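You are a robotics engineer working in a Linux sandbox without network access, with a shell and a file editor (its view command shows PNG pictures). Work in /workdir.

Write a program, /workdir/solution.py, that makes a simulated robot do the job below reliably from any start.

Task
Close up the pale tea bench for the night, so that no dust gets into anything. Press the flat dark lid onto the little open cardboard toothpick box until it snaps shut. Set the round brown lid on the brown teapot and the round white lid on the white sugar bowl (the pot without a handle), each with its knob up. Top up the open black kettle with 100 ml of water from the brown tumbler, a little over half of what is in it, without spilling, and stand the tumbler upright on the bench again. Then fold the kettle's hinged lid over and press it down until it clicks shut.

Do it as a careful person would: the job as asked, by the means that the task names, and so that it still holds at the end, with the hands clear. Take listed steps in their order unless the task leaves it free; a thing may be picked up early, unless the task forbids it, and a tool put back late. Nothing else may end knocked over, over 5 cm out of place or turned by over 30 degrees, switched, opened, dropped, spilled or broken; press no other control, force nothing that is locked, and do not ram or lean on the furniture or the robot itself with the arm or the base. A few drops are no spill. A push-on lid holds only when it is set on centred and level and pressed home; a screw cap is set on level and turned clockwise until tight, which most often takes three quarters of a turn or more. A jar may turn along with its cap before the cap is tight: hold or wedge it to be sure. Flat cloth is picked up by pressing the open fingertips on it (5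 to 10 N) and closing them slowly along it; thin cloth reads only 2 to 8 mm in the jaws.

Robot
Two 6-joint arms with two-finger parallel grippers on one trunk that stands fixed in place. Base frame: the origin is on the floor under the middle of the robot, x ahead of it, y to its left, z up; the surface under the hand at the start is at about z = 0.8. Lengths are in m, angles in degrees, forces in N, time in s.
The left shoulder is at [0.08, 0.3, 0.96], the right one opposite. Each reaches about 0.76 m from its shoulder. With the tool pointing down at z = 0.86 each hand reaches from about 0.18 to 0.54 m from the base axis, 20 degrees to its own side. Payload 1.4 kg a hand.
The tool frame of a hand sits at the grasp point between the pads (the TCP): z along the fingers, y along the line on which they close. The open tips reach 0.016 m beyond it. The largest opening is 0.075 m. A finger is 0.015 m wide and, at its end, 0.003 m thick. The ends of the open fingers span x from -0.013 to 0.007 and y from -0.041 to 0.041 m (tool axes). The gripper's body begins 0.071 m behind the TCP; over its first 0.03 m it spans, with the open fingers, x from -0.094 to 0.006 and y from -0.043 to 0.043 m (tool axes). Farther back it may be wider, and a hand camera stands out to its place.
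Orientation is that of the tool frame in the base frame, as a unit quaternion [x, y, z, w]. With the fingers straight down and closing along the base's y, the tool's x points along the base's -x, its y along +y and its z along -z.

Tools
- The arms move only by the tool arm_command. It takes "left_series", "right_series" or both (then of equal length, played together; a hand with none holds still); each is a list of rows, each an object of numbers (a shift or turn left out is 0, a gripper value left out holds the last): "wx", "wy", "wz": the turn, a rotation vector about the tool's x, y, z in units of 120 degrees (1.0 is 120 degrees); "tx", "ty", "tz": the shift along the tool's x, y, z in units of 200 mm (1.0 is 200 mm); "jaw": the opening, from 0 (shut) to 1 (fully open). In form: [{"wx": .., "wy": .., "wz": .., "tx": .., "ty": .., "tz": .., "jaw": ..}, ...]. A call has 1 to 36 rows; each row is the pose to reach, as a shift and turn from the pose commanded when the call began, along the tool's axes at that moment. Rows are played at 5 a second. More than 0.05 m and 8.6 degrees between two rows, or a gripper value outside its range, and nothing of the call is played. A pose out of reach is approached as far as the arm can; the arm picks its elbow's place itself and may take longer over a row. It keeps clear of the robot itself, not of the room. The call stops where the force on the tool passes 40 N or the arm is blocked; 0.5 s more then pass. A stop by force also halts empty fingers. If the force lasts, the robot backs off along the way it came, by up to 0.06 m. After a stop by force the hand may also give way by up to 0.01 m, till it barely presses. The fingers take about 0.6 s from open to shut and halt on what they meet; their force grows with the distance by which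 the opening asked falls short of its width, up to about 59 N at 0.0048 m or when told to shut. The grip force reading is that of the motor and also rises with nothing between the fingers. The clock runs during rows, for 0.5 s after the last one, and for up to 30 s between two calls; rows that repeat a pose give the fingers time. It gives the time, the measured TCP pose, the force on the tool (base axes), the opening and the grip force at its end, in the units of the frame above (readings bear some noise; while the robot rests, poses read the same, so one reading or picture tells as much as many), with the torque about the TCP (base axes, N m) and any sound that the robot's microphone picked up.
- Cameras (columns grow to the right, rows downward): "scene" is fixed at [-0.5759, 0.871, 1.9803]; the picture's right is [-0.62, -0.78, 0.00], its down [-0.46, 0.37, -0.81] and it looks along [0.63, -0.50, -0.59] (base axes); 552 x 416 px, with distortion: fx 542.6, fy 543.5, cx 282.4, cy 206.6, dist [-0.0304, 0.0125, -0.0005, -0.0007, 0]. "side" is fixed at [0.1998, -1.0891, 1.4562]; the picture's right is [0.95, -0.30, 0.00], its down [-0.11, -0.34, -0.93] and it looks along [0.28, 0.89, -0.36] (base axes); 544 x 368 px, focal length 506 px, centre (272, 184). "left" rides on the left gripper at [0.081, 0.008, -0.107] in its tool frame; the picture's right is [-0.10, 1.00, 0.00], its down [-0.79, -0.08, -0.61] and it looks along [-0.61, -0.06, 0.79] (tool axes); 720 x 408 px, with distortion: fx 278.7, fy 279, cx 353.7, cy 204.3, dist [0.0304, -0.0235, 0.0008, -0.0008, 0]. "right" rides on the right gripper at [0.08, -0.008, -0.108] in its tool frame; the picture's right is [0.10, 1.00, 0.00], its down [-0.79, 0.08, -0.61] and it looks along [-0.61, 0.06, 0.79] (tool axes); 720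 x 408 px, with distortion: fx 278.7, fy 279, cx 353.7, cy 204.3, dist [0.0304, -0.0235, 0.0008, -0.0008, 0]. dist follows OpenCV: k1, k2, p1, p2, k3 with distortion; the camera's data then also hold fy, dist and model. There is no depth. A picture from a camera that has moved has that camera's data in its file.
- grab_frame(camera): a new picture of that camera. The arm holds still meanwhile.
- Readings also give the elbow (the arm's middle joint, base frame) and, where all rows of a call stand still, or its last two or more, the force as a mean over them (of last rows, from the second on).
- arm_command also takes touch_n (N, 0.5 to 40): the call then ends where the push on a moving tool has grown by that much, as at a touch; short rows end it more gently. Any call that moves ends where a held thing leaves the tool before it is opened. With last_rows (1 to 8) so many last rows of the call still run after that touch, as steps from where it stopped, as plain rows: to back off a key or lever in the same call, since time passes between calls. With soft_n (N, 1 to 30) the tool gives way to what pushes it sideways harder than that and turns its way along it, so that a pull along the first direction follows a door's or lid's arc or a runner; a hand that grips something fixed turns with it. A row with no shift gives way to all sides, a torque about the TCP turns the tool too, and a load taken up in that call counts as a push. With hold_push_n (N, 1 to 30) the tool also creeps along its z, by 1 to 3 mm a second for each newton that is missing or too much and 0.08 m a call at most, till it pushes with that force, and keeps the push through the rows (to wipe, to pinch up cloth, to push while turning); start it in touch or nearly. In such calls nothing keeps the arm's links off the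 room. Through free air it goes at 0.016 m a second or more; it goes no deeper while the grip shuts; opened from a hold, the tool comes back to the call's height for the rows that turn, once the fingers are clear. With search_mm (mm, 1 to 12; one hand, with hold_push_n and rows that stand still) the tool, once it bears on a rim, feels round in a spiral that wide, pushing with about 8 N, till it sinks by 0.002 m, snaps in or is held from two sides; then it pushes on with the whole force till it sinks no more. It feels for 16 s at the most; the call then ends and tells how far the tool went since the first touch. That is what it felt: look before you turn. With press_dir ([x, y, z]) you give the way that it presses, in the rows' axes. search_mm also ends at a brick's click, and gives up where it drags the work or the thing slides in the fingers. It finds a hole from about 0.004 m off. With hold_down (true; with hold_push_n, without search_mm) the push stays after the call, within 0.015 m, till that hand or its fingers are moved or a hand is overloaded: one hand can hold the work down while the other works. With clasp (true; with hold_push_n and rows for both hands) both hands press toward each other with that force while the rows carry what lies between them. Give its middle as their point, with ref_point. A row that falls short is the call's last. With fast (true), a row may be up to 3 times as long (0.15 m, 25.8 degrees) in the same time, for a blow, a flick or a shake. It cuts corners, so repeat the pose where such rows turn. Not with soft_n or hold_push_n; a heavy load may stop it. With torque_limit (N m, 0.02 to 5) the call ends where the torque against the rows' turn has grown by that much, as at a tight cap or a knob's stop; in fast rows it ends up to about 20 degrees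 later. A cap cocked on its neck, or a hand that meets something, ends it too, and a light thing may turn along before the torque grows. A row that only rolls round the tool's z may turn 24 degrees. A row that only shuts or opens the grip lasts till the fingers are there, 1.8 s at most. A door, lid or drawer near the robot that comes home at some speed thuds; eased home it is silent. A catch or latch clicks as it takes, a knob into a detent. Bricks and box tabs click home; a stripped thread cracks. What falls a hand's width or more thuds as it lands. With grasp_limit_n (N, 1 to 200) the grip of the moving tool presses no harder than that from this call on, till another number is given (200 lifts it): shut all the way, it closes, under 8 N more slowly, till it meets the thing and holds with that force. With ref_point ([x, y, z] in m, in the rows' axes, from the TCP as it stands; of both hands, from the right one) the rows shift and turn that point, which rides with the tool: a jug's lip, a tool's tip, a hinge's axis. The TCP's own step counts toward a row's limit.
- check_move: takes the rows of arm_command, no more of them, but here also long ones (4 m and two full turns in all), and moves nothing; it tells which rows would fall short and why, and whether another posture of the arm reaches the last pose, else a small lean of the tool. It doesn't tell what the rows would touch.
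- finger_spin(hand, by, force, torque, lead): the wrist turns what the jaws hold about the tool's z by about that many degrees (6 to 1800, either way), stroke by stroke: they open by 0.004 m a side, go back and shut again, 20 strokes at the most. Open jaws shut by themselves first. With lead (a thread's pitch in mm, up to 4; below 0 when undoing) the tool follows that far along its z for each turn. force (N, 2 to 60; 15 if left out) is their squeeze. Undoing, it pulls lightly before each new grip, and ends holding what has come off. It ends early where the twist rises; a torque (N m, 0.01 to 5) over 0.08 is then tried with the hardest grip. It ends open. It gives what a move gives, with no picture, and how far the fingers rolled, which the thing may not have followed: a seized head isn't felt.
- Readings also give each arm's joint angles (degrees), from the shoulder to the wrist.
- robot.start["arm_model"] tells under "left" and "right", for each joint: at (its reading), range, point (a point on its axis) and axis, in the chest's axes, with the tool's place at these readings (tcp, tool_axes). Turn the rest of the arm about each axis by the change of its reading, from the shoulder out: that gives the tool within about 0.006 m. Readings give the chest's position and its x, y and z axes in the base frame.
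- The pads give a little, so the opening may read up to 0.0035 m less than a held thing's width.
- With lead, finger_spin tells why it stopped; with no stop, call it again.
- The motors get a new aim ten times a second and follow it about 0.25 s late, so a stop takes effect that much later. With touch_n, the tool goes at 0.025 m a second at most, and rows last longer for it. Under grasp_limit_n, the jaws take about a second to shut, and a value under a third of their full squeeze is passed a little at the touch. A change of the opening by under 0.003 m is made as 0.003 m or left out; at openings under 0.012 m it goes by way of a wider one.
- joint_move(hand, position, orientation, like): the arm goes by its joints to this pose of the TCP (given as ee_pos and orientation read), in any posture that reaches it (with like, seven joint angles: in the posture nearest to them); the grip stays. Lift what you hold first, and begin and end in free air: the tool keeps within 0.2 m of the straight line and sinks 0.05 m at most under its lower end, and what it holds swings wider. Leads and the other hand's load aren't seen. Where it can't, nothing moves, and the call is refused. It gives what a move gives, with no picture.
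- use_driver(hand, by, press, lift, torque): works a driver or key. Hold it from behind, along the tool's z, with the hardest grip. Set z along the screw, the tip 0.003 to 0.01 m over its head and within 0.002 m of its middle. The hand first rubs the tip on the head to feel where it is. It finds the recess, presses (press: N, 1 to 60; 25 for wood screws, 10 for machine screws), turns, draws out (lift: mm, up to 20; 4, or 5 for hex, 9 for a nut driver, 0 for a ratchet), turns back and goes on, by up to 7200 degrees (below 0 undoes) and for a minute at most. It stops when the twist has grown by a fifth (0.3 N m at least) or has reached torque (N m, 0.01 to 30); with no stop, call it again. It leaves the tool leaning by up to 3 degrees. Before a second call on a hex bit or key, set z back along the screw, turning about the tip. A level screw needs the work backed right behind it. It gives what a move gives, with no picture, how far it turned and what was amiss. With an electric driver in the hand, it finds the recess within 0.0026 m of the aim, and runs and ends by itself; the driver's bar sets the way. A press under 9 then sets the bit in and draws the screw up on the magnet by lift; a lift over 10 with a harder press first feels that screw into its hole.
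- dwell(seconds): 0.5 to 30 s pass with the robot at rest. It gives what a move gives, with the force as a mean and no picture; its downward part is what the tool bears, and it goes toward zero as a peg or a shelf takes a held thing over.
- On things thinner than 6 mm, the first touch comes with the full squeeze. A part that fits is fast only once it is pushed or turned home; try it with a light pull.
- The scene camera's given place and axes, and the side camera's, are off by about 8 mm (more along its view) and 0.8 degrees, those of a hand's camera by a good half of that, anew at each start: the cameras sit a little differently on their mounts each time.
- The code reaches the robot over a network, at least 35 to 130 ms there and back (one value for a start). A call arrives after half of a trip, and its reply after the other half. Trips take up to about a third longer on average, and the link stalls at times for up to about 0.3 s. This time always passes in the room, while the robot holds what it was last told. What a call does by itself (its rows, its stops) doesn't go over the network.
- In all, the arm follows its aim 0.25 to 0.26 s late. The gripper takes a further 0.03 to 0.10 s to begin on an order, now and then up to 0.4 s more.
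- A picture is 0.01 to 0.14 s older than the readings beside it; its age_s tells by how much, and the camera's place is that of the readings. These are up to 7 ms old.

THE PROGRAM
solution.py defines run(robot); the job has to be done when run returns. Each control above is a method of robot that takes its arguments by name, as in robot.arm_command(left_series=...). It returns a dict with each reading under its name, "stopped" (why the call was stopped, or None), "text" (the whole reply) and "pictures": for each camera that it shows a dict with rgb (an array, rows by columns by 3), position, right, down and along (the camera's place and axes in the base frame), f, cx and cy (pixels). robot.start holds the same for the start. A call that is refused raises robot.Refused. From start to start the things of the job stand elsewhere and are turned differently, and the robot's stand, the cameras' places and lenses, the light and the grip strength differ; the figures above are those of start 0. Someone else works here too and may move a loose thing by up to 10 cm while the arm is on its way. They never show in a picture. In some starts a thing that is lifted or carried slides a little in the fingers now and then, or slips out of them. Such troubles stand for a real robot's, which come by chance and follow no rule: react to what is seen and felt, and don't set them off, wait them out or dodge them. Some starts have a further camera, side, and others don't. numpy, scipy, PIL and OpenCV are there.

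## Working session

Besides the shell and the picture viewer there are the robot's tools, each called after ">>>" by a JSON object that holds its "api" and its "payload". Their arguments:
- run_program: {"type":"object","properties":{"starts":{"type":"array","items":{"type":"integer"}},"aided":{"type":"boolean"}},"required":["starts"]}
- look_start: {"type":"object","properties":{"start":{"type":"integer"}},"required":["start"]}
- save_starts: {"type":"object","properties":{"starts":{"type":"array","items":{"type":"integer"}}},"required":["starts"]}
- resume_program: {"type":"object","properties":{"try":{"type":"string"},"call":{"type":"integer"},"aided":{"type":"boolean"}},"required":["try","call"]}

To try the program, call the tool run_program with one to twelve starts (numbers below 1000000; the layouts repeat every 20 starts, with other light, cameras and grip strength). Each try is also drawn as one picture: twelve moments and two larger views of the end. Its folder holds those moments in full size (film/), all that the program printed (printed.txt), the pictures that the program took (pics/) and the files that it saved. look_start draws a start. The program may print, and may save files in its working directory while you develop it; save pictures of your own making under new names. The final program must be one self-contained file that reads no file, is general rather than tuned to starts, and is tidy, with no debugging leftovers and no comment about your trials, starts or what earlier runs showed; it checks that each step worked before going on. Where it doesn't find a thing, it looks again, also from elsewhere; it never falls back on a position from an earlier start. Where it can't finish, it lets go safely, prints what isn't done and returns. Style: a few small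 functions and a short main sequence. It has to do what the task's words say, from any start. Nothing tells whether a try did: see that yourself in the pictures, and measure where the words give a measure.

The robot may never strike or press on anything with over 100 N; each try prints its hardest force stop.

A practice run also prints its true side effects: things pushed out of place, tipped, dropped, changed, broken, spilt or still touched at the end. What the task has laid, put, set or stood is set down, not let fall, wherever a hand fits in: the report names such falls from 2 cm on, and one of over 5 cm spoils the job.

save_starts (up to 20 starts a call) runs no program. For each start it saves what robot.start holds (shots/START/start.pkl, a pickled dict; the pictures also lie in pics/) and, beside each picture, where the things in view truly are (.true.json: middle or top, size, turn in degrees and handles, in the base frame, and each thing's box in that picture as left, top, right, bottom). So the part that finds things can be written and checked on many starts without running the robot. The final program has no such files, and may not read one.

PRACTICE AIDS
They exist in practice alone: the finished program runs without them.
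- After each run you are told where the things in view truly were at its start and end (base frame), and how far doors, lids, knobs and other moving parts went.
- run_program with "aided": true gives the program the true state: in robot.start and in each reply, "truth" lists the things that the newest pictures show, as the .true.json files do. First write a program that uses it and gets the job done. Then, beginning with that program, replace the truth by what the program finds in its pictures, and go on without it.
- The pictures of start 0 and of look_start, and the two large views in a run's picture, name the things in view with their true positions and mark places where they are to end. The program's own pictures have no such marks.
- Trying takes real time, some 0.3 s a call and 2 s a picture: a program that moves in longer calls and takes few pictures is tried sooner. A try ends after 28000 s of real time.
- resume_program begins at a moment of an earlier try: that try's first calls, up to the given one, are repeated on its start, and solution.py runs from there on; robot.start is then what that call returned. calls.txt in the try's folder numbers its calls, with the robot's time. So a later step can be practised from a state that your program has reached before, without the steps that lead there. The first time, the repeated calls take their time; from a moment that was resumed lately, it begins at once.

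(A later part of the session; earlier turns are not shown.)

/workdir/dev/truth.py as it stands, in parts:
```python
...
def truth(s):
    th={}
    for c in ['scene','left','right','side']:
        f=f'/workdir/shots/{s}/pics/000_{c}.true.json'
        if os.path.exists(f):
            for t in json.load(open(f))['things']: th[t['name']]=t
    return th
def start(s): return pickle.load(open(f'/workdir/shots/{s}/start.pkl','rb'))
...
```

View /workdir/view/a.png

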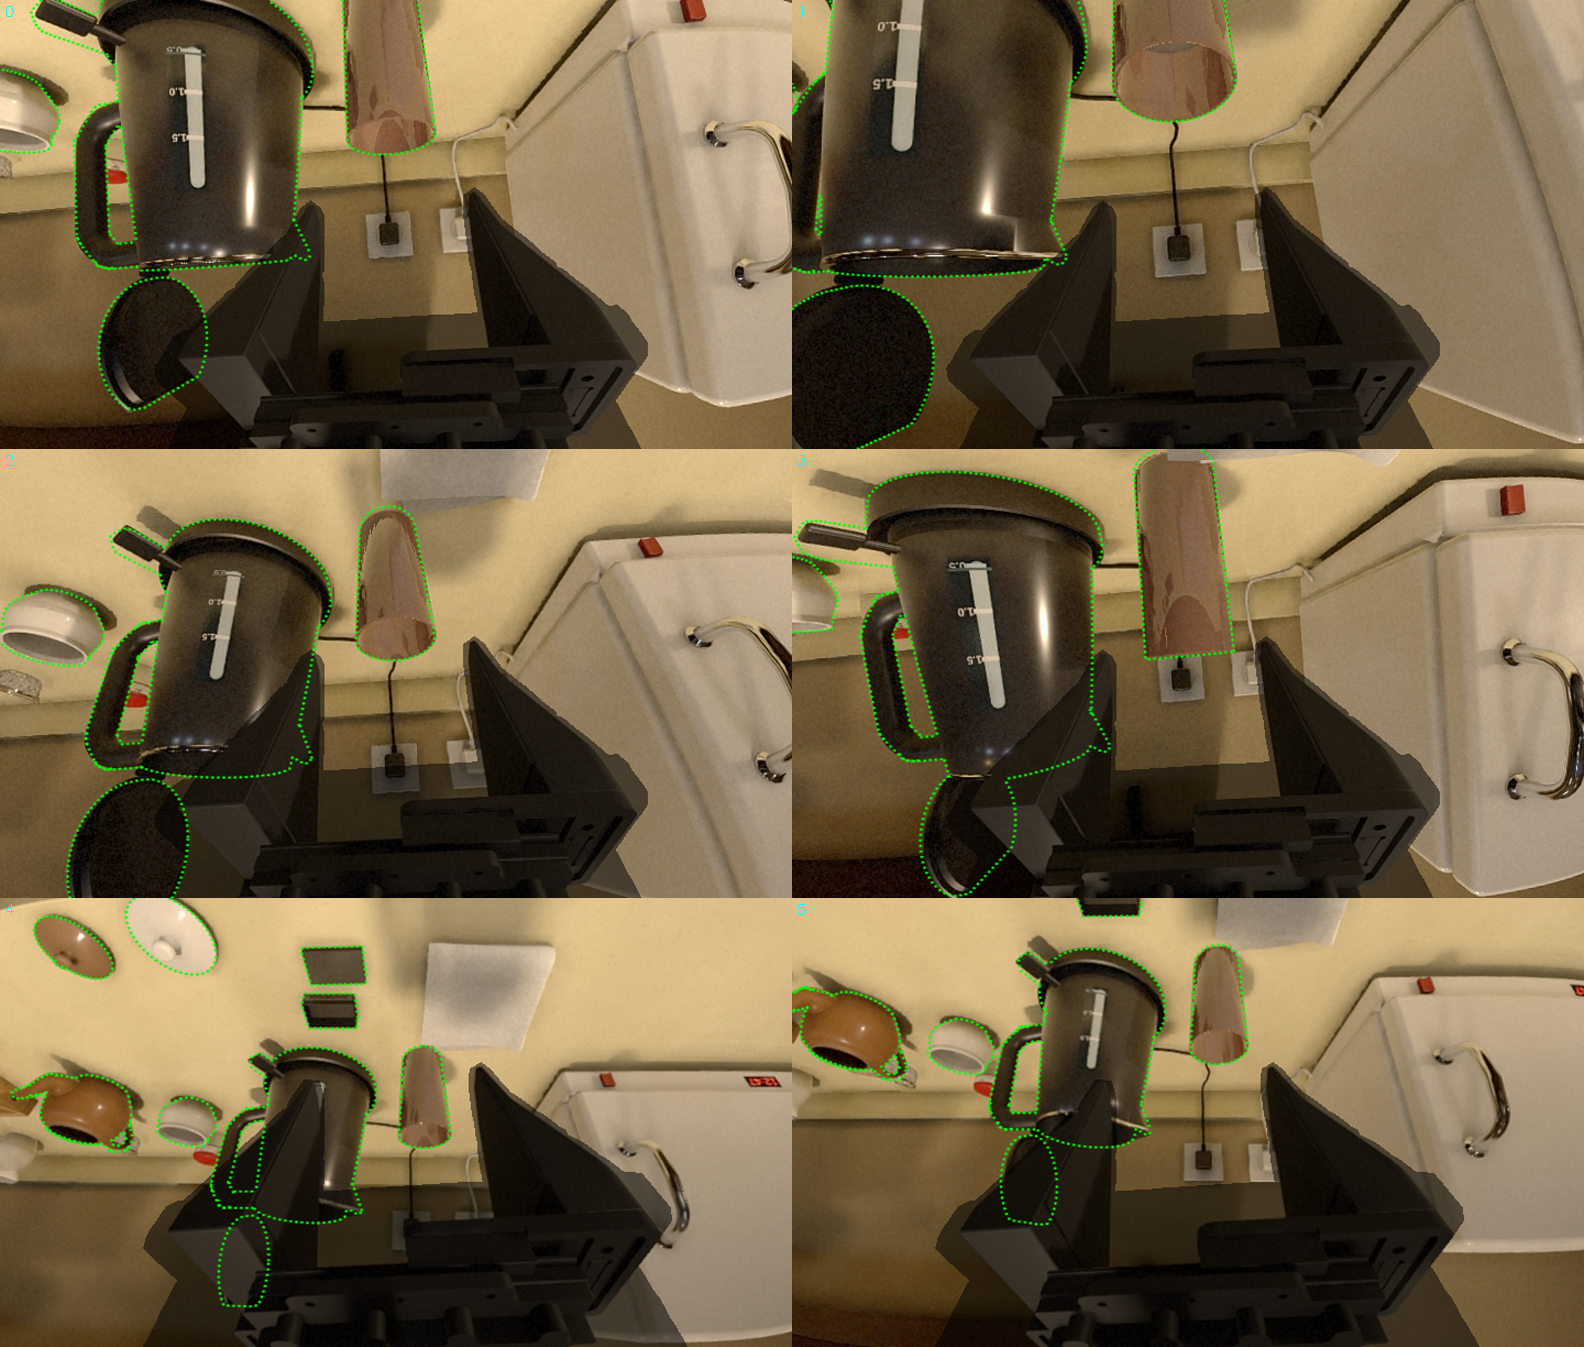

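```bash
cd /workdir; ls; cd dev; wc -l *.py; cat kin.py base.py mk.sh vw.py truth.py
```

```text
__pycache__
dev
pics
runs
shots
solution.py
start0
view
   91 ba.py
   15 ba2.py
   37 base.py
   31 cam.py
   17 e1.py
   34 e2.py
   15 e3.py
   11 e4.py
   21 em.py
   68 fing.py
   58 fit.py
   34 kin.py
   45 model.py
   10 truth.py
   24 vw.py
  511 total
import numpy as np
from scipy.spatial.transform import Rotation as Rot
def rot(v): return Rot.from_rotvec(v).as_matrix()
def rotvec(R): return Rot.from_matrix(R).as_rotvec()
def rz(d): return rot([0,0,np.radians(d)])
def ry(d): return rot([0,np.radians(d),0])
def rx(d): return rot([np.radians(d),0,0])
DOWN=np.diag([-1.,1,-1])
def tool(yaw,lean,roll=0): return rz(yaw)@ry(-lean)@DOWN@rz(roll)
USED=[0,1,3,4,5,6]
class Kin:
    def __init__(s,st,side):
        m=st['arm_model'][side]; c=np.array(st['chest position'])
        s.at=np.radians(m['at'])[USED]; s.lim=np.radians(m['range'])[USED]
        s.pt=np.array(m['point'])[USED]+c; ax=np.array(m['axis'])[USED]; s.ax=ax/np.linalg.norm(ax,axis=1)[:,None]
        s.tcp=np.array(m['tcp'])+c; s.R=Rot.from_matrix(np.array(m['tool_axes']).T).as_matrix()
    def fk(s,q):
        R=np.eye(3); t=np.zeros(3); P=[];A=[]
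        Rs=Rot.from_rotvec(s.ax*(q-s.at)[:,None]).as_matrix()
        for p,a,r in zip(s.pt,s.ax,Rs):
            P.append(R@p+t);A.append(R@a)
            t=t+R@(p-r@p); R=R@r
        return R@s.tcp+t,R@s.R,np.array(P),np.array(A)
    def ik(s,p,R,q=None):
        q=s.at.copy() if q is None else q.copy()
        for i in range(60):
            p0,R0,P,A=s.fk(q)
            e=np.r_[p-p0,0.3*rotvec(R@R0.T)]
            if np.linalg.norm(e)<2e-5: return q,True
            J=np.vstack([np.cross(A,p0-P).T,0.3*A.T])
            dq=np.linalg.solve(J.T@J+1e-4*np.eye(6),J.T@e)
            dq*=min(1,0.4/np.abs(dq).max())
            q=np.clip(q+dq,s.lim[:,0]+0.02,s.lim[:,1]-0.02)
        return q,False
import pickle, time
LOG=[]
class Arm:
    def __init__(s,robot,side):
        s.robot=robot; s.side=side; s.k=Kin(robot.start,side); s.read(robot.start); s.cp=s.p.copy(); s.cR=s.R.copy(); s.jaw=1.0
    def read(s,r):
        s.r=r
        if s.side+'_ee_pos' not in r: return
        s.p=np.array(r[s.side+'_ee_pos']); s.R=Rot.from_quat(r[s.side+'_orientation']).as_matrix()
        s.q=np.radians(r[s.side+'_joint angles'])[USED]; s.f=np.array(r[s.side+'_ft_force']); s.w=r[s.side+'_grip_width']
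    def rows(s,poses,jaw=None,**kw):
        if jaw is not None: s.jaw=jaw
        for i in range(0,len(poses),36):
            rows=[]
            for p,R in poses[i:i+36]:
                t=s.cR.T@(p-s.cp)/0.2; w=rotvec(s.cR.T@R)/np.radians(120)
                rows.append(dict(zip(['tx','ty','tz','wx','wy','wz','jaw'],map(float,[*t,*w,s.jaw]))))
            r=s.robot.arm_command(**{s.side+'_series':rows},**kw); s.read(r)
            s.cp,s.cR=p.copy(),R.copy()
            LOG.append(('move',s.side,s.cp,s.cR,{k:v for k,v in r.items() if k!='pictures'}))
            if r['stopped']:
                print('STOPPED',r['text']); s.cp,s.cR=s.p.copy(),s.R.copy(); break
        return r
    def line(s,p,R=None,step=0.03,turn=6,hold=0,**kw):
        p=np.array(p,float); R=s.cR if R is None else R
        w=rotvec(s.cR.T@R); n=int(max(1,np.ceil(np.linalg.norm(p-s.cp)/step),np.ceil(np.degrees(np.linalg.norm(w))/turn)))
        P=[(s.cp+(p-s.cp)*i/n,s.cR@rot(w*i/n)) for i in range(1,n+1)]
        return s.rows(P+P[-1:]*hold,**kw)
    def err(s,tag=''):
        print(tag,s.side,'t',s.r.get('time_s'),'p',s.p.round(4),'dp mm',((s.p-s.cp)*1e3).round(1),'dR',np.degrees(rotvec(s.R@s.cR.T)).round(2),'f',s.f,'w',s.w)
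    def look(s,cam=None,tag=''):
        r=s.robot.grab_frame(camera=cam or s.side); s.read(r)
        LOG.append(('pic',cam or s.side,tag,r)); return r['pictures'][cam or s.side]
def dump():
    pickle.dump(LOG,open('log.pkl','wb'))
def things(r): return {t['name']:t for t in r['truth']}
def radial(A,p): return np.degrees(np.arctan2(p[1]-A.k.pt[0][1],p[0]-A.k.pt[0][0]))
#!/bin/bash
cd /workdir/dev; cat "$@" > /workdir/solution.py; python3 -m py_compile /workdir/solution.py
import pickle,cv2,numpy as np,glob,sys
def load(run):
    d=sorted(glob.glob(f'/workdir/runs/{int(run):03d}_*'))[0]
    return pickle.load(open(d+'/log.pkl','rb'))
def pics(run): return [(e[1],e[2],e[3]['pictures'][e[1]],e[3].get('truth')) for e in load(run) if e[0]=='pic']
def sheet(ims,cols=2,scale=1.0,name='a',labels=None):
    h=max(i.shape[0] for i in ims); w=max(i.shape[1] for i in ims); out=[]
    for k,i in enumerate(ims):
        if i.ndim==2: i=np.dstack([i]*3)
        c=np.zeros((h,w,3),np.uint8); c[:i.shape[0],:i.shape[1]]=i
        c=cv2.resize(c,None,fx=scale,fy=scale,interpolation=cv2.INTER_CUBIC if scale>1 else cv2.INTER_AREA)
        cv2.putText(c,str(labels[k] if labels else k),(4,16),0,0.5,(0,255,255),1); out.append(c)
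    while len(out)%cols: out.append(out[0]*0)
    cv2.imwrite(f'/workdir/view/{name}.png',np.vstack([np.hstack(out[i:i+cols]) for i in range(0,len(out),cols)])[...,::-1])
def plot(series,w=300,h=240,xl=None,yl=None,title=''):
    im=np.full((h,w,3),255,np.uint8); allp=np.vstack([np.c_[x,y] for x,y in series]); xl=xl or (allp[:,0].min(),allp[:,0].max()); yl=yl or (allp[:,1].min(),allp[:,1].max())
    f=lambda x,y:np.c_[(np.array(x)-xl[0])/(xl[1]-xl[0]+1e-9)*(w-10)+5,h-5-(np.array(y)-yl[0])/(yl[1]-yl[0]+1e-9)*(h-10)].round().astype(np.int32)
    cv2.polylines(im,[f(xl,[0,0]),f([0,0],yl)],False,(200,200,200))
    for (x,y),c in zip(series,[(0,0,200),(200,0,0),(0,150,0),(150,0,150),(0,0,0),(200,130,0)]*5):
        P=f(x,y); cv2.polylines(im,[P],False,c,1,cv2.LINE_AA)
        for p in P: cv2.circle(im,tuple(map(int,p)),1,c,-1)
    cv2.putText(im,'%s x%.3g..%.3g y%.3g..%.3g'%(title,*xl,*yl),(4,h-4),0,.38,(0,0,0)); return im
def lastrun():
    import os; return int(sorted(os.listdir('/workdir/runs'))[-1][:3])
import json,os,pickle
def truth(s):
    th={}
    for c in ['scene','left','right','side']:
        f=f'/workdir/shots/{s}/pics/000_{c}.true.json'
        if os.path.exists(f):
            for t in json.load(open(f))['things']: th[t['name']]=t
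    return th
def start(s): return pickle.load(open(f'/workdir/shots/{s}/start.pkl','rb'))
def starts(): return sorted(map(int,os.listdir('/workdir/shots')))
```

```bash
cd /workdir/dev; cat cam.py fit.py model.py
```

```text
import numpy as np,cv2
from kin import *
class Cam:
    def __init__(s,pic):
        s.rgb=pic['rgb']; s.p=np.array(pic['position'],float)
        s.R=Rot.from_matrix(np.array([pic['right'],pic['down'],pic['along']]).T).as_matrix()
        s.K=np.array([[pic['f'],0,pic['cx']],[0,pic.get('fy',pic['f']),pic['cy']],[0,0,1]]); s.dist=np.array(pic.get('dist',np.zeros(5)),float)
    def proj(s,P,p=None,R=None):
        c=(np.asarray(P)-(s.p if p is None else p))@(s.R if R is None else R)
        x,y=c[...,0]/c[...,2],c[...,1]/c[...,2]; r2=x*x+y*y; k1,k2,p1,p2,k3=s.dist
        g=1+r2*(k1+r2*(k2+r2*k3))
        u=x*g+2*p1*x*y+p2*(r2+2*x*x); v=y*g+p1*(r2+2*y*y)+2*p2*x*y
        out=np.stack([s.K[0,0]*u+s.K[0,2],s.K[1,1]*v+s.K[1,2]],-1)
        out[(c[...,2]<0.01)|(r2>2.9)]=-1000
        return out
    def rays(s,uv):
        n=cv2.undistortPointsIter(np.asarray(uv,float).reshape(-1,1,2),s.K,s.dist,None,None,(3,50,1e-6)).reshape(-1,2)
        return np.c_[n,np.ones(len(n))]@s.R.T
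def ring(c,r,z,n=60):
    a=np.linspace(0,2*np.pi,n); return np.c_[c[0]+r*np.cos(a),c[1]+r*np.sin(a),np.full(n,z)]
def cuboid_pts(t):
    h=np.array(t['size'])/2; out=[]
    for ax in range(3):
        o=[i for i in range(3) if i!=ax]
        for a in(-1,1):
            for b in(-1,1):
                P=np.zeros((12,3));P[:,ax]=np.linspace(-1,1,12);P[:,o[0]]=a;P[:,o[1]]=b; out.append(P*h)
    return np.vstack(out)@rz(t['yaw']).T+t['centre']
def dots(im,uv,col,s=1,o=(0,0)):
    for u,v in uv:
        if abs(u)<900 and abs(v)<900: cv2.circle(im,(int(((u-o[0]+.5)*s-.5)*16),int(((v-o[1]+.5)*s-.5)*16)),10,col,-1,cv2.LINE_AA,4)
import numpy as np,cv2
from cam import *
from scipy.ndimage import map_coordinates
def lathe(*profile,n=40):
    a=np.arange(n)*2*np.pi/n
    return np.vstack([np.c_[r*np.cos(a),r*np.sin(a),np.full(n,z)] for r,z in profile])/1000
def block(x,y,z): return np.array([[a,b,c] for a in x for b in y for c in z])/1000
class View(Cam):
    def __init__(s,pic,hand=True):
        super().__init__(pic)
        f=cv2.GaussianBlur(s.rgb.astype(np.float32),(0,0),0.7)
        r,g,b=f[...,0],f[...,1],f[...,2]
        lr,lb=np.log((r+4)/(g+4)),np.log((b+4)/(g+4))
        bright=(g>0.55*np.percentile(g,97))&(r<250)
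        yellow=bright&(lb<np.percentile(lb[bright],25)+0.08)
        kr,kb=np.exp(np.median(lr[yellow])),np.exp(np.median(lb[yellow])); s.lum=np.percentile(g[yellow],70)
        s.g=g; s.kr,s.kb=kr,kb
        s.feat={'dark':-g,'red':2.5*(r/kr-g),'white':2.5*(b/kb-g)}
        s.free=np.ones(g.shape,np.uint8)
    def at(s,img,uv): return cv2.remap(img,uv[...,0].astype(np.float32),uv[...,1].astype(np.float32),cv2.INTER_LINEAR,borderMode=cv2.BORDER_REPLICATE)
    def hull(s,P):
        c=(P-s.p)@s.R
        if c[:,2].min()<0.01: return None
        n=c[:,:2]/c[:,2:]
        i=cv2.convexHull((n*1000).astype(np.float32),returnPoints=False).ravel()
        return P[i],n[i],c[i,2]
    def outline(s,parts,gap=3.0):
        H=[h for h in map(s.hull,parts) if h is not None]; out=[]
        for h in H:
            P,n,z=h; d=np.roll(n,-1,0)-n; l=np.linalg.norm(d,axis=1)+1e-12; cum=np.r_[0,np.cumsum(l)]
            t=np.arange(0.5,cum[-1]*s.K[0,0]/gap)*gap/s.K[0,0]; t=t[t<cum[-1]]
            i=np.searchsorted(cum,t)-1; j=(i+1)%len(P); a=(t-cum[i])/l[i]
            m=n[i]+d[i]*a[:,None]; a=a*z[i]/(a*z[i]+(1-a)*z[j])
            X=P[i]+(P[j]-P[i])*a[:,None]; N=np.c_[d[i,1],-d[i,0]]/l[i,None]
            keep=np.ones(len(X),bool)
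            for o in H:
                if o is not h: keep&=inside(o[1],m+N*1.5/s.K[0,0])<0
            out.append((X[keep],N[keep]))
        if not out: return np.zeros((0,3)),np.zeros((0,2))
        return np.vstack([o[0] for o in out]),np.vstack([o[1] for o in out])
    def usable(s,uv):
        h,w=s.free.shape; ok=(uv[:,0]>3)&(uv[:,0]<w-4)&(uv[:,1]>3)&(uv[:,1]<h-4)
        ok[ok]=s.free[uv[ok,1].round().astype(int),uv[ok,0].round().astype(int)]>0
        return ok
    def profile(s,uv,N,kind,reach):
        t=np.arange(-reach-1,reach+1.01,0.5); T=np.c_[-N[:,1],N[:,0]]
        q=uv[:,None]+N[:,None]*t[None,:,None]
        f=sum(s.at(s.feat[kind],q+k*T[:,None]) for k in(-1,0,1))/3; g=s.at(s.g,q)
        return t[2:-2],f[:,:-4]-f[:,4:],(g[:,:-4]+g[:,4:])/2+0.1*s.lum
    def edges(s,uv,N,kind,reach):
        t,d,g=s.profile(uv,N,kind,reach)
        peak=(d[:,1:-1]>=d[:,:-2])&(d[:,1:-1]>d[:,2:])
        sc=np.where(peak,(d/g)[:,1:-1]*(1-0.4*(t[1:-1]/reach)**2),-1); k=sc.argmax(1)+1; i=np.arange(len(k))
        a,b,c=d[i,k-1],d[i,k],d[i,k+1]
        return t[k]+np.clip(0.25*(a-c)/np.minimum(a-2*b+c,-1e-6),-.5,.5),sc[i,k-1]
def inside(poly,m):
    d=np.roll(poly,-1,0)-poly; N=np.c_[d[:,1],-d[:,0]]/(np.linalg.norm(d,axis=1)[:,None]+1e-12)
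    return ((poly*N).sum(1)-m@N.T).min(1)
from fit import *
from scipy.optimize import least_squares
FINGER=[(16,5.9,-2.1,0,3.7),(-7.6,5.9,-21.9,0.2,7.1),(-37.4,6.8,-45.1,2.6,18.3),(-56,7.7,-66,5,25)]
def fingers(w):
    S=[[[a,i,z],[a,t,z],[b,i/2,z],[b,i/2+1,z]] for z,a,b,i,t in FINGER]
    return [(np.array(a+b)+[0,w*500,0])*[1,sg,1]/1000 for sg in(1,-1) for a,b in zip(S,S[1:])]
def palm(w): return [block((9,-94),(-w*500-27,w*500+27),(-56,-68)),block((8,-94),(-50,50),(-66,-95))]
def fit_mount(v,p,R,w):
    p0,R0=(v.p-p)@R,R.T@v.R; keep=v.p,v.R; v.p,v.R=p0,R0
    X,N=v.outline(fingers(w)); k=(X[:,2]>-.05)&~((np.abs(X[:,1])<w/2+.004)&(X[:,2]<-0.035)); X,N=X[k],N[k]
    def sc(m):
        uv=v.proj(X,p0+m/1000); a,b=v.at(v.g,(uv+3*N)[None]),v.at(v.g,(uv-3*N)[None]); return np.clip((a-b)/(a+b+10),-.2,.4).mean()
    g=np.arange(-12,12.1,1.5); m=np.r_[max((R0@[a,b,c] for a in g for b in g for c in(-5,0,5)),key=sc),0,0,0]
    pose=lambda m:(p0+m[:3]/1000,rot(np.radians(m[3:]))@R0)
    for reach in(8,5,3):
        uv=v.proj(X,*pose(m)); t,s=v.edges(uv,N,'dark',reach); k=s>.25; q=uv+N*t[:,None]
        m=least_squares(lambda m:np.r_[((v.proj(X,*pose(m))-q)*N).sum(1)[k]/1.5,m[:3]/4,m[3:]/.3],m,loss='cauchy',f_scale=reach/8).x
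    v.p,v.R=keep; return pose(m)
def paint(v,parts,grow=0):
    m=np.zeros(v.g.shape,np.uint8)
    for P in parts:
        X,N=v.outline([P],8); uv=v.proj(X); uv=(uv+grow*N)[uv[:,0]>-999]
        if len(uv)>2: cv2.fillPoly(m,[uv.round().astype(np.int32)],1)
    return m
def tube(pts,r,n=8):
    pts=np.array(pts,float); r=np.broadcast_to(r,len(pts)); ball=np.array([[np.cos(a)*np.cos(b),np.sin(a)*np.cos(b),np.sin(b)] for a in np.arange(n)*2*np.pi/n for b in(-1.57,-.78,0,.78,1.57)])
    return [np.vstack([a+ra*ball,b+rb*ball])/1000 for a,b,ra,rb in zip(pts,pts[1:],r,r[1:])]
def prof(r,z): return lathe(*zip(r,z))
SH={
 'empty toothpick box':('dark',[30,17.5,20],lambda a:([block((-a[0],a[0]),(-a[1],a[1]),(0,a[2]))],[])),
 'toothpick box lid':('dark',[31,18.5,8],lambda a:([block((-a[0],a[0]),(-a[1],a[1]),(0,a[2]))],[])),
 'teapot lid':('red',[34.5,7,15.5,20,3.5,7.5,28,32],lambda a:([lathe((a[0],a[1]),(a[0],a[1]+1.5),(22,a[2]),(6,a[3])),lathe((a[4],19),(a[4],25)),lathe((4,a[6]-4),(a[5],a[6]-1),(a[5],a[6]+1),(4.5,a[7]))],[])),
 'sugar bowl lid':('white',[39,7,15.5,20,5.5,9.7,31,36],lambda a:([lathe((a[0],a[1]),(a[0],a[1]+2),(24,a[2]),(8,a[3])),lathe((a[4],19),(a[4],28)),lathe((6,a[6]-5),(a[5],a[6]-1.5),(a[5],a[6]+1.5),(6,a[7]))],[])),
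 'sugar bowl':('white',[28,35,42,44.5,43.5,40.5,37.5,39,65],lambda a:([prof(a[:7],[0,11,24,34,42,51,58]),lathe((a[7],a[8]-5),(a[7],a[8]-1.5),(a[7]-1.5,a[8]))],[])),
 'brown teapot':('red',[35,47,54,56,54,48,36,34.5,94],lambda a:([prof(a[:7],[0,13,30,46,62,78,90])+[.003,0,0],lathe((a[7],90),(a[7],a[8]))+[.003,0,0]],tube([(-45,0,35),(-70,0,45),(-85,0,72),(-96,0,85)],[17,14,9,7])+tube([(50,0,75),(75,0,84),(94,0,72),(95,0,50),(75,0,30),(52,0,25)],7))),
 'smoked tumbler':('red',[27,33,130],lambda a:([lathe((a[0],0),(a[1],a[2]))],[])),
 'kettle base':('dark',[85,85,23,76,60,212],lambda a:([lathe((a[0],0),(a[1],a[2])),lathe((a[3],20),(a[4],a[5]))],tube([(60,0,195),(110,0,195),(128,0,170),(128,0,85),(110,0,58),(70,0,58)],15)+tube([(-50,0,180),(-76,0,208)],[18,7])+tube([(36,-63,38),(60,-104,40)],14)+[lathe((60,-8),(60,22))@ry(82).T+[.053,0,.272]])),
}
def klid(a):
    P=lathe((a[0],a[1]),(a[0],a[2]),(a[0]*.6,a[3])); P[:,0]=np.maximum(P[:,0],-a[4]/1000)
    return (P+[-a[5]/1000,0,0])@ry(82).T+[.062,0,.215]
SH['kettle base']=('dark',[89,89,15,85,23,77.5,69,59,211, 60,196,105,196,120,175,128,85,112,58,70,56,11.5, 50,178,17,75,208,5, 55,-3,8,14,46,60],
  lambda a:([lathe((a[0],0),(a[1],a[2]),(a[3],a[4])),lathe((a[5],22),(a[6],115),(a[7],a[8]))]+tube([(a[i],0,a[i+1]) for i in range(9,21,2)],a[21])+tube([(-a[22],0,a[23]),(-a[25],0,a[26])],[a[24],a[27]])+[klid(a[28:])],tube([(36,-63,38),(58,-100,40)],12)))
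SH['brown teapot']=('red',[35,44.9,52.7,55.9,53.9,48.6,36.8,34.4,93.8, 45,35,16,68,44,12,82,68,8.5,95,83,6.5, 50,76,76,82,95,70,94,50,76,33,54,27,5],
  lambda a:([prof(a[:7],[0,13,30,46,62,78,90])+[.003,0,0],lathe((a[7],90),(a[7],a[8]))+[.003,0,0]]+tube([(-a[i],0,a[i+1]) for i in range(9,21,3)],a[11:21:3])+tube([(a[i],0,a[i+1]) for i in range(21,33,2)],a[33]),[]))
```

```bash
cd /workdir/dev; cat ba.py em.py e3.py e4.py; ls /workdir/runs /workdir/runs/*|head -60; python3 -c "
import truth,json
t=truth.truth(0)
for k,v in t.items(): print(k,{a:b for a,b in v.items() if a not in('name','box')})
s=truth.start(0); print(s.keys()); print(s['arm_model']['left'])
"
```

```text
from model import *; from vw import *; from truth import *
import os
def gather(runs,with_starts=True):
    D=[]; mounts={}
    def add(s,side,pic,r,tag,prev=None):
        v=View(pic); p=np.array(r[side+'_ee_pos']); R=Rot.from_quat(r[side+'_orientation']).as_matrix(); w=r[side+'_grip_width']
        if (s,side) not in mounts:
            st=start(s); mounts[s,side]=fit_mount(View(st['pictures'][side]),np.array(st[side+'_ee_pos']),Rot.from_quat(st[side+'_orientation']).as_matrix(),st[side+'_grip_width'])
        mp,mR=mounts[s,side]; v.p,v.R=mp,mR; v.free=1-paint(v,fingers(w)+palm(w),4)
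        D.append(dict(v=v,s=s,side=side,p=p,R=R,m=(mp,mR),q=np.array(r[side+'_joint angles'])[USED],f=r[side+'_ft_force'],mom=r[side+'_moment'],tag=tag,e=np.zeros(6),prev=prev))
    if with_starts:
        for s in starts():
            st=start(s)
            for side in('left','right'): add(s,side,st['pictures'][side],st,'start')
    for run in runs:
        L=load(run); s=int(glob.glob(f'/workdir/runs/{run:03d}_*')[0].split('start')[1]); last=None
        for e in L:
            if e[0]=='move': last=e
            if e[0]=='pic' and e[1] in('left','right') and last: add(s,e[1],e[3]['pictures'][e[1]],last[4],f'{run}:{e[2]}',last)
    return D
def setpose(d,e):
    R=rot(np.radians(e[3:]))@d['R']; d['v'].p=d['p']+e[:3]/1000+R@d['m'][0]; d['v'].R=R@d['m'][1]
PAR={n:np.array(v[1],float) for n,v in SH.items()}
if os.path.exists('par.pkl'): PAR.update(pickle.load(open('par.pkl','rb')))
TR={s:truth(s) for s in starts()}
def placed(s,n,par=None):
    t=TR[s][n]; a,b=SH[n][2](PAR[n] if par is None else par); f=lambda P:P@rz(t['yaw']).T+[*t['centre'][:2],.8]
    return [f(P) for P in a],[f(P) for P in b]
def samples(d):
    v=d['v']; s=d['s']; O={n:placed(s,n) for n in SH if n in TR[s]}; O={n:o for n,o in O.items() if (np.array(TR[s][n]['centre'])-v.p)@v.R[:,2]>0.06}
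    M={n:paint(v,o[0]+o[1],4) for n,o in O.items()}; out={}
    for n,o in O.items():
        X,N=v.outline(o[0]); 
        if not len(X): continue
        uv=v.proj(X); k=v.usable(uv); X,N,uv=X[k],N[k],uv[k]; occ=sum(M[m] for m in M if m!=n)+paint(v,o[1],4)
        k=occ[uv[:,1].round().astype(int),uv[:,0].round().astype(int)]==0
        if n in('kettle base','brown teapot','sugar bowl','smoked tumbler'): k&=X[:,2]>0.808
        if k.sum()>8: out[n]=(X[k],N[k])
    return out
def match(d,reach):
    v=d['v']; out={}
    for n,(X,N) in samples(d).items():
        uv=v.proj(X); t,sc=v.edges(uv,N,SH[n][0],reach); k=sc>0.15
        if k.sum()>5: out[n]=(X[k],N[k],(uv+N*t[:,None])[k])
    return out
def coarse(d):
    setpose(d,np.zeros(6)); v=d['v']; S=samples(d)
    if not S: return np.zeros(6)
    def sc(e):
        setpose(d,e); tot=0
        for n,(X,N) in S.items():
            uv=v.proj(X[::2]); f=v.feat[SH[n][0]]; a,b=(uv-3*N[::2])[None],(uv+3*N[::2])[None]
            tot+=np.clip((v.at(f,a)-v.at(f,b))/(v.at(v.g,a)+v.at(v.g,b)+20),-.1,.25).sum()
        return tot
    rng=np.random.default_rng(0); sig=np.array([4,4,4,2,2,2.]); C=rng.normal(size=(400,6))*sig
    for it in range(5):
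        s=np.array([sc(e) for e in C]); B=C[np.argsort(-s)[:12]]; C=np.vstack([B,B[rng.integers(0,12,140)]+rng.normal(size=(140,6))*sig*.35*.65**it])
    return B[0]
def refine(d,reach):
    setpose(d,d['e']); m=match(d,reach); d['m_']=m; d['cov']=np.eye(6)*99
    if not m: return
    X,N,q=[np.vstack([a[i] for a in m.values()]) for i in range(3)]
    def res(e): setpose(d,e); return np.r_[((d['v'].proj(X)-q)*N).sum(1),e[:3]/15,e[3:]/8]
    r=least_squares(res,d['e'],loss='cauchy',f_scale=reach/6); d['e']=r.x; d['cov']=np.linalg.inv(r.jac.T@r.jac+1e-6*np.eye(6))*2; d['rms']=np.median(np.abs(r.fun)); setpose(d,r.x)
def shape_step(D):
    for n in SH:
        par=PAR[n]; H=np.zeros((len(par),)*2); g=np.zeros(len(par)); E=[]
        for d in D:
            if n not in d['m_'] or len(d['m_'])<3: continue
            v=d['v']; q=d['m_'][n][2]
            def dist(par):
                X,N=v.outline(placed(d['s'],n,par)[0],1.5); uv=v.proj(X); i=((q[:,None]-uv[None])**2).sum(2).argmin(1); return ((uv[i]-q)*N[i]).sum(1)
            r=dist(par); J=np.array([(dist(par+.3*e)-r)/.3 for e in np.eye(len(par))]).T; w=1/(1+(r/.8)**2); H+=J.T@(J*w[:,None]); g+=J.T@(r*w); E+=list(abs(r))
        if 'tooth' not in n: PAR[n]=par-np.linalg.solve(H+10*np.eye(len(par)),g)
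        print(n,np.median(E).round(2),(par-np.linalg.solve(H+10*np.eye(len(par)),g)).round(1))
def show(d):
    v=d['v']; im=(255*(v.rgb/255.)**.7).astype(np.uint8); im[v.free==0]//=2
    for n in SH:
        if n in TR[d['s']]: a,b=placed(d['s'],n); dots(im,v.proj(v.outline(a+b,5)[0]),(0,255,0))
    return im
if __name__=='__main__':
    D=gather([2,3,4])
    for d in D:
        d['e']=coarse(d)
        for reach in(8,5): refine(d,reach)
    for it in range(4):
        shape_step(D)
        for d in D: refine(d,4)
    pickle.dump(PAR,open('par.pkl','wb'))
    pickle.dump([{k:v for k,v in d.items() if k not in('v',)} for d in D],open('ba.pkl','wb'))
    sheet([show(D[i]) for i in(41,44,59,61,64,70)],2,1.2)
import pickle,numpy as np,sys
from kin import *; from truth import *
np.set_printoptions(linewidth=200,suppress=True,precision=1,floatmode='fixed',sign=' ')
D=pickle.load(open('ba.pkl','rb'))
def jac(K,q):
    p,R,P,A=K.fk(np.radians(q)); return np.vstack([np.cross(A,p-P).T*1000*np.pi/180,A.T]),R,P,A,p
for s,side in[(6,'right'),(6,'left'),(0,'left'),(0,'right')]:
    K=Kin(start(s),side); dd=[d for d in D if d['s']==s and d['side']==side and np.sqrt(np.diag(d['cov']))[3:].max()<0.7]
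    for mode in('joints','joints+shift','joints+shift+tool'):
        Js=[]
        for d in dd:
            J,R,P,A,p=jac(K,d['q'])
            if 'shift' in mode: J=np.c_[J,np.eye(6)[:,:3]]
            if 'tool' in mode: J=np.c_[J,np.block([[R,0*R],[0*R,R]])]
            Js.append(J)
        W=[np.linalg.inv(d['cov']+np.diag([.5**2]*3+[.1**2]*3)) for d in dd]; n=Js[0].shape[1]
        x=np.linalg.solve(sum(J.T@w@J for J,w in zip(Js,W))+np.eye(n)*.01,sum(J.T@w@d['e'] for J,w,d in zip(Js,W,dd)))
        r=np.array([d['e']-J@x for J,d in zip(Js,dd)])
        print(s,side,mode,len(dd),x,'rms',np.sqrt((r**2).mean(0)))
        if mode=='joints+shift' and side=='right' and s==6:
            for d,e in zip(dd,r): print('    ',e,d['q'].astype(int),d['f'])
def run(robot):
    L=Arm(robot,'left'); R=Arm(robot,'right')
    try:
        L.line([0.30,0.3,0.98],tool(0,10)); R.line([0.30,-0.3,0.98],tool(0,10))
        for A,sg in((L,1),(R,-1)):
            A.line([0.40,sg*0.3,0.93],tool(0,0))
            for j in(1,0.6,0.3,0):
                A.line(A.cp,jaw=j,hold=3); A.look(tag='jaw%.1f'%j); print(A.w)
            A.line([0.30,sg*0.3,0.98],tool(0,10),jaw=1)
        L.line([0.30,0.3,1.08],tool(0,40)); L.line([0.33,0.17,1.06],tool(-75,52))
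        R.line([0.33,-0.08,0.92],tool(0,0)); L.look(tag='side'); 
        R.line(R.cp,tool(0,0),jaw=0,hold=3); L.look(tag='sideshut')
        R.line(R.cp,tool(0,0,90),jaw=1); L.look(tag='front');
        R.line(R.cp,tool(0,0,-90),jaw=1); L.look(tag='back');
    finally: dump()
def run(robot):
    L=Arm(robot,'left'); R=Arm(robot,'right'); out=[]
    try:
        L.line([0.30,0.3,0.98],tool(0,10)); R.line([0.30,-0.3,0.98],tool(0,10))
        for A,p,Rr in((L,[0.42,0.25,0.93],tool(-8,10)),(R,[0.45,-0.2,1.03],tool(15,45)),(R,[0.66,-0.2,0.99],tool(10,55))):
            A.line(p,Rr); q0,_=A.k.ik(A.cp,A.cR,A.q); rec=[]
            for d in np.r_[np.arange(0,1.3,.15),np.arange(1.2,-1.3,-.15),np.arange(-1.2,.7,.15)]:
                q=q0+np.radians(d)*np.array([1,1,1,1,1,1]); A.rows([A.k.fk(q)[:2]])
                rec.append((np.degrees(q-q0),np.degrees(A.k.ik(A.p,A.R,A.q)[0]-q0),np.degrees(A.q-q0),A.f))
            out.append(rec)
    finally: dump(); pickle.dump(out,open('out.pkl','wb'))
/workdir/runs:
002_start0
003_start6
004_start17
005_start17

/workdir/runs/002_start0:
calls.txt
film
film.png
log.pkl
pics
printed.txt
solution.py

/workdir/runs/003_start6:
calls.txt
film
film.png
log.pkl
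pics
printed.txt
solution.py

/workdir/runs/004_start17:
calls.txt
film
film.png
log.pkl
pics
printed.txt
solution.py

/workdir/runs/005_start17:
calls.txt
film
film.png
log.pkl
out.pkl
pics
printed.txt
solution.py
empty toothpick box {'centre': [0.433, 0.215, 0.81], 'size': [0.06, 0.035, 0.02], 'yaw': -91.0, 'tilt': 0, 'foot_top_z': [0.8, 0.82]}
teapot lid {'centre': [0.351, -0.04, 0.816], 'size': [0.069, 0.069, 0.032], 'yaw': -91.0, 'tilt': 0, 'foot_top_z': [0.8, 0.832], 'handles': [[0.351, -0.04, 0.829]]}
brown teapot {'centre': [0.592, -0.22, 0.847], 'size': [0.202, 0.112, 0.095], 'yaw': -1.0, 'tilt': 0, 'foot_top_z': [0.8, 0.895], 'handles': [[0.689, -0.221, 0.855]]}
sugar bowl lid {'centre': [0.344, 0.075, 0.818], 'size': [0.078, 0.078, 0.036], 'yaw': -73.0, 'tilt': 0, 'foot_top_z': [0.8, 0.836], 'handles': [[0.344, 0.075, 0.832]]}
sugar bowl {'centre': [0.651, -0.088, 0.832], 'size': [0.089, 0.089, 0.065], 'yaw': 97.0, 'tilt': 0, 'foot_top_z': [0.8, 0.865]}
smoked tumbler {'centre': [0.53, 0.33, 0.865], 'size': [0.068, 0.066, 0.13], 'yaw': 90.0, 'tilt': 0, 'foot_top_z': [0.8, 0.93]}
kettle {'centre': [0.59, 0.137, 0.914], 'size': [0.219, 0.156, 0.196], 'yaw': -90.0, 'tilt': 0, 'foot_top_z': [0.816, 1.012], 'handles': [[0.59, 0.043, 0.929]]}
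tea bench {'top': [0.53, -0.1, 0.8], 'size': [2.06, 0.4], 'yaw': 90.0}
kettle lid {'centre': [0.591, 0.115, 1.072], 'handles': [[0.59, 0.094, 1.092]], 'moves': 'turns', 'axis': [1.0, 0.0, 0.0], 'pivot': [0.59, 0.106, 1.015], 'now': 82.0, 'shut_open': [0.0, 82.0]}
toothpick box lid {'centre': [0.38, 0.23, 0.804], 'size': [0.062, 0.037, 0.008], 'yaw': 90.0, 'tilt': 0, 'foot_top_z': [0.8, 0.808]}
white guest towel {'centre': [0.424, 0.39, 0.812], 'corners': [[0.365, 0.451, 0.816], [0.356, 0.328, 0.812], [0.503, 0.347, 0.807], [0.482, 0.454, 0.822]], 'top_z': 0.833, 'own_corners': [[0.478, 0.328, 0.803], [0.481, 0.333, 0.809], [0.503, 0.347, 0.807], [0.479, 0.326, 0.819]], 'lies_open': 0.29}
blue teacup {'centre': [0.45, -0.5, 0.836], 'size': [0.098, 0.075, 0.055], 'yaw': -140.0, 'tilt': 0, 'foot_top_z': [0.809, 0.864], 'handles': [[0.415, -0.529, 0.845]]}
kettle switch {'centre': [0.493, 0.113, 0.838], 'handles': [[0.489, 0.11, 0.842]], 'moves': 'turns', 'axis': [0.5, -0.87, 0.0], 'pivot': [0.527, 0.132, 0.838], 'now': 0.0, 'shut_open': [0.0, 14.0]}
kettle base {'centre': [0.59, 0.168, 0.811], 'size': [0.179, 0.179, 0.023], 'yaw': -90.0, 'tilt': 0, 'foot_top_z': [0.8, 0.823]}
tea tray {'centre': [0.49, -0.59, 0.825], 'size': [0.42, 0.28, 0.05], 'yaw': 90.0, 'tilt': 0, 'foot_top_z': [0.8, 0.85], 'handles': [[0.49, -0.794, 0.845], [0.49, -0.385, 0.845]]}
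towel warmer switch {'centre': [0.538, 0.59, 0.834], 'handles': [[0.535, 0.595, 0.834]], 'moves': 'turns', 'axis': [0.0, 0.0, -1.0], 'pivot': [0.539, 0.59, 0.834], 'now': -7.0, 'shut_open': [-7.0, 7.0]}
dict_keys(['stopped', 'text', 'time_s', 'left_ee_pos', 'left_orientation', 'left_ft_force', 'left_moment', 'left_grip_width', 'left_grip_force', 'left_joint angles', 'left_elbow', 'right_ee_pos', 'right_orientation', 'right_ft_force', 'right_moment', 'right_grip_width', 'right_grip_force', 'right_joint angles', 'right_elbow', 'chest position', 'chest axes', 'pictures', 'arm_model'])
{'at': [-0.48, 26.76, 0.0, 93.05, 59.79, 89.43, -0.35], 'range': [[-148.0, 173.0], [-88.0, 118.0], [0.0, 0.0], [2.0, 175.0], [-88.0, 88.0], [2.0, 178.0], [-118.0, 118.0]], 'point': [[0.06, 0.3, -0.0409], [0.08, 0.3001, 0.0], [0.08, 0.3001, 0.0], [0.1989, 0.3011, 0.2357], [0.4413, 0.3032, 0.166], [0.4813, 0.3035, 0.0923], [0.442, 0.3029, 0.0567]], 'axis': [[0.0, 0.0, -1.0], [-0.0084, 1.0, 0.0], [0.0, 0.0, 0.0], [-0.0084, 1.0, 0.0], [-0.0084, 1.0, 0.0], [0.9999, 0.0084, 0.0069], [-0.007, 0.0098, 0.9999]], 'slides': [False, False, False, False, False, False, False], 'tcp': [0.3989, 0.3015, -0.0746], 'tool_axes': [[-1.0, -0.0022, -0.007], [-0.0022, 1.0, -0.0098], [0.007, -0.0098, -0.9999]]}
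```

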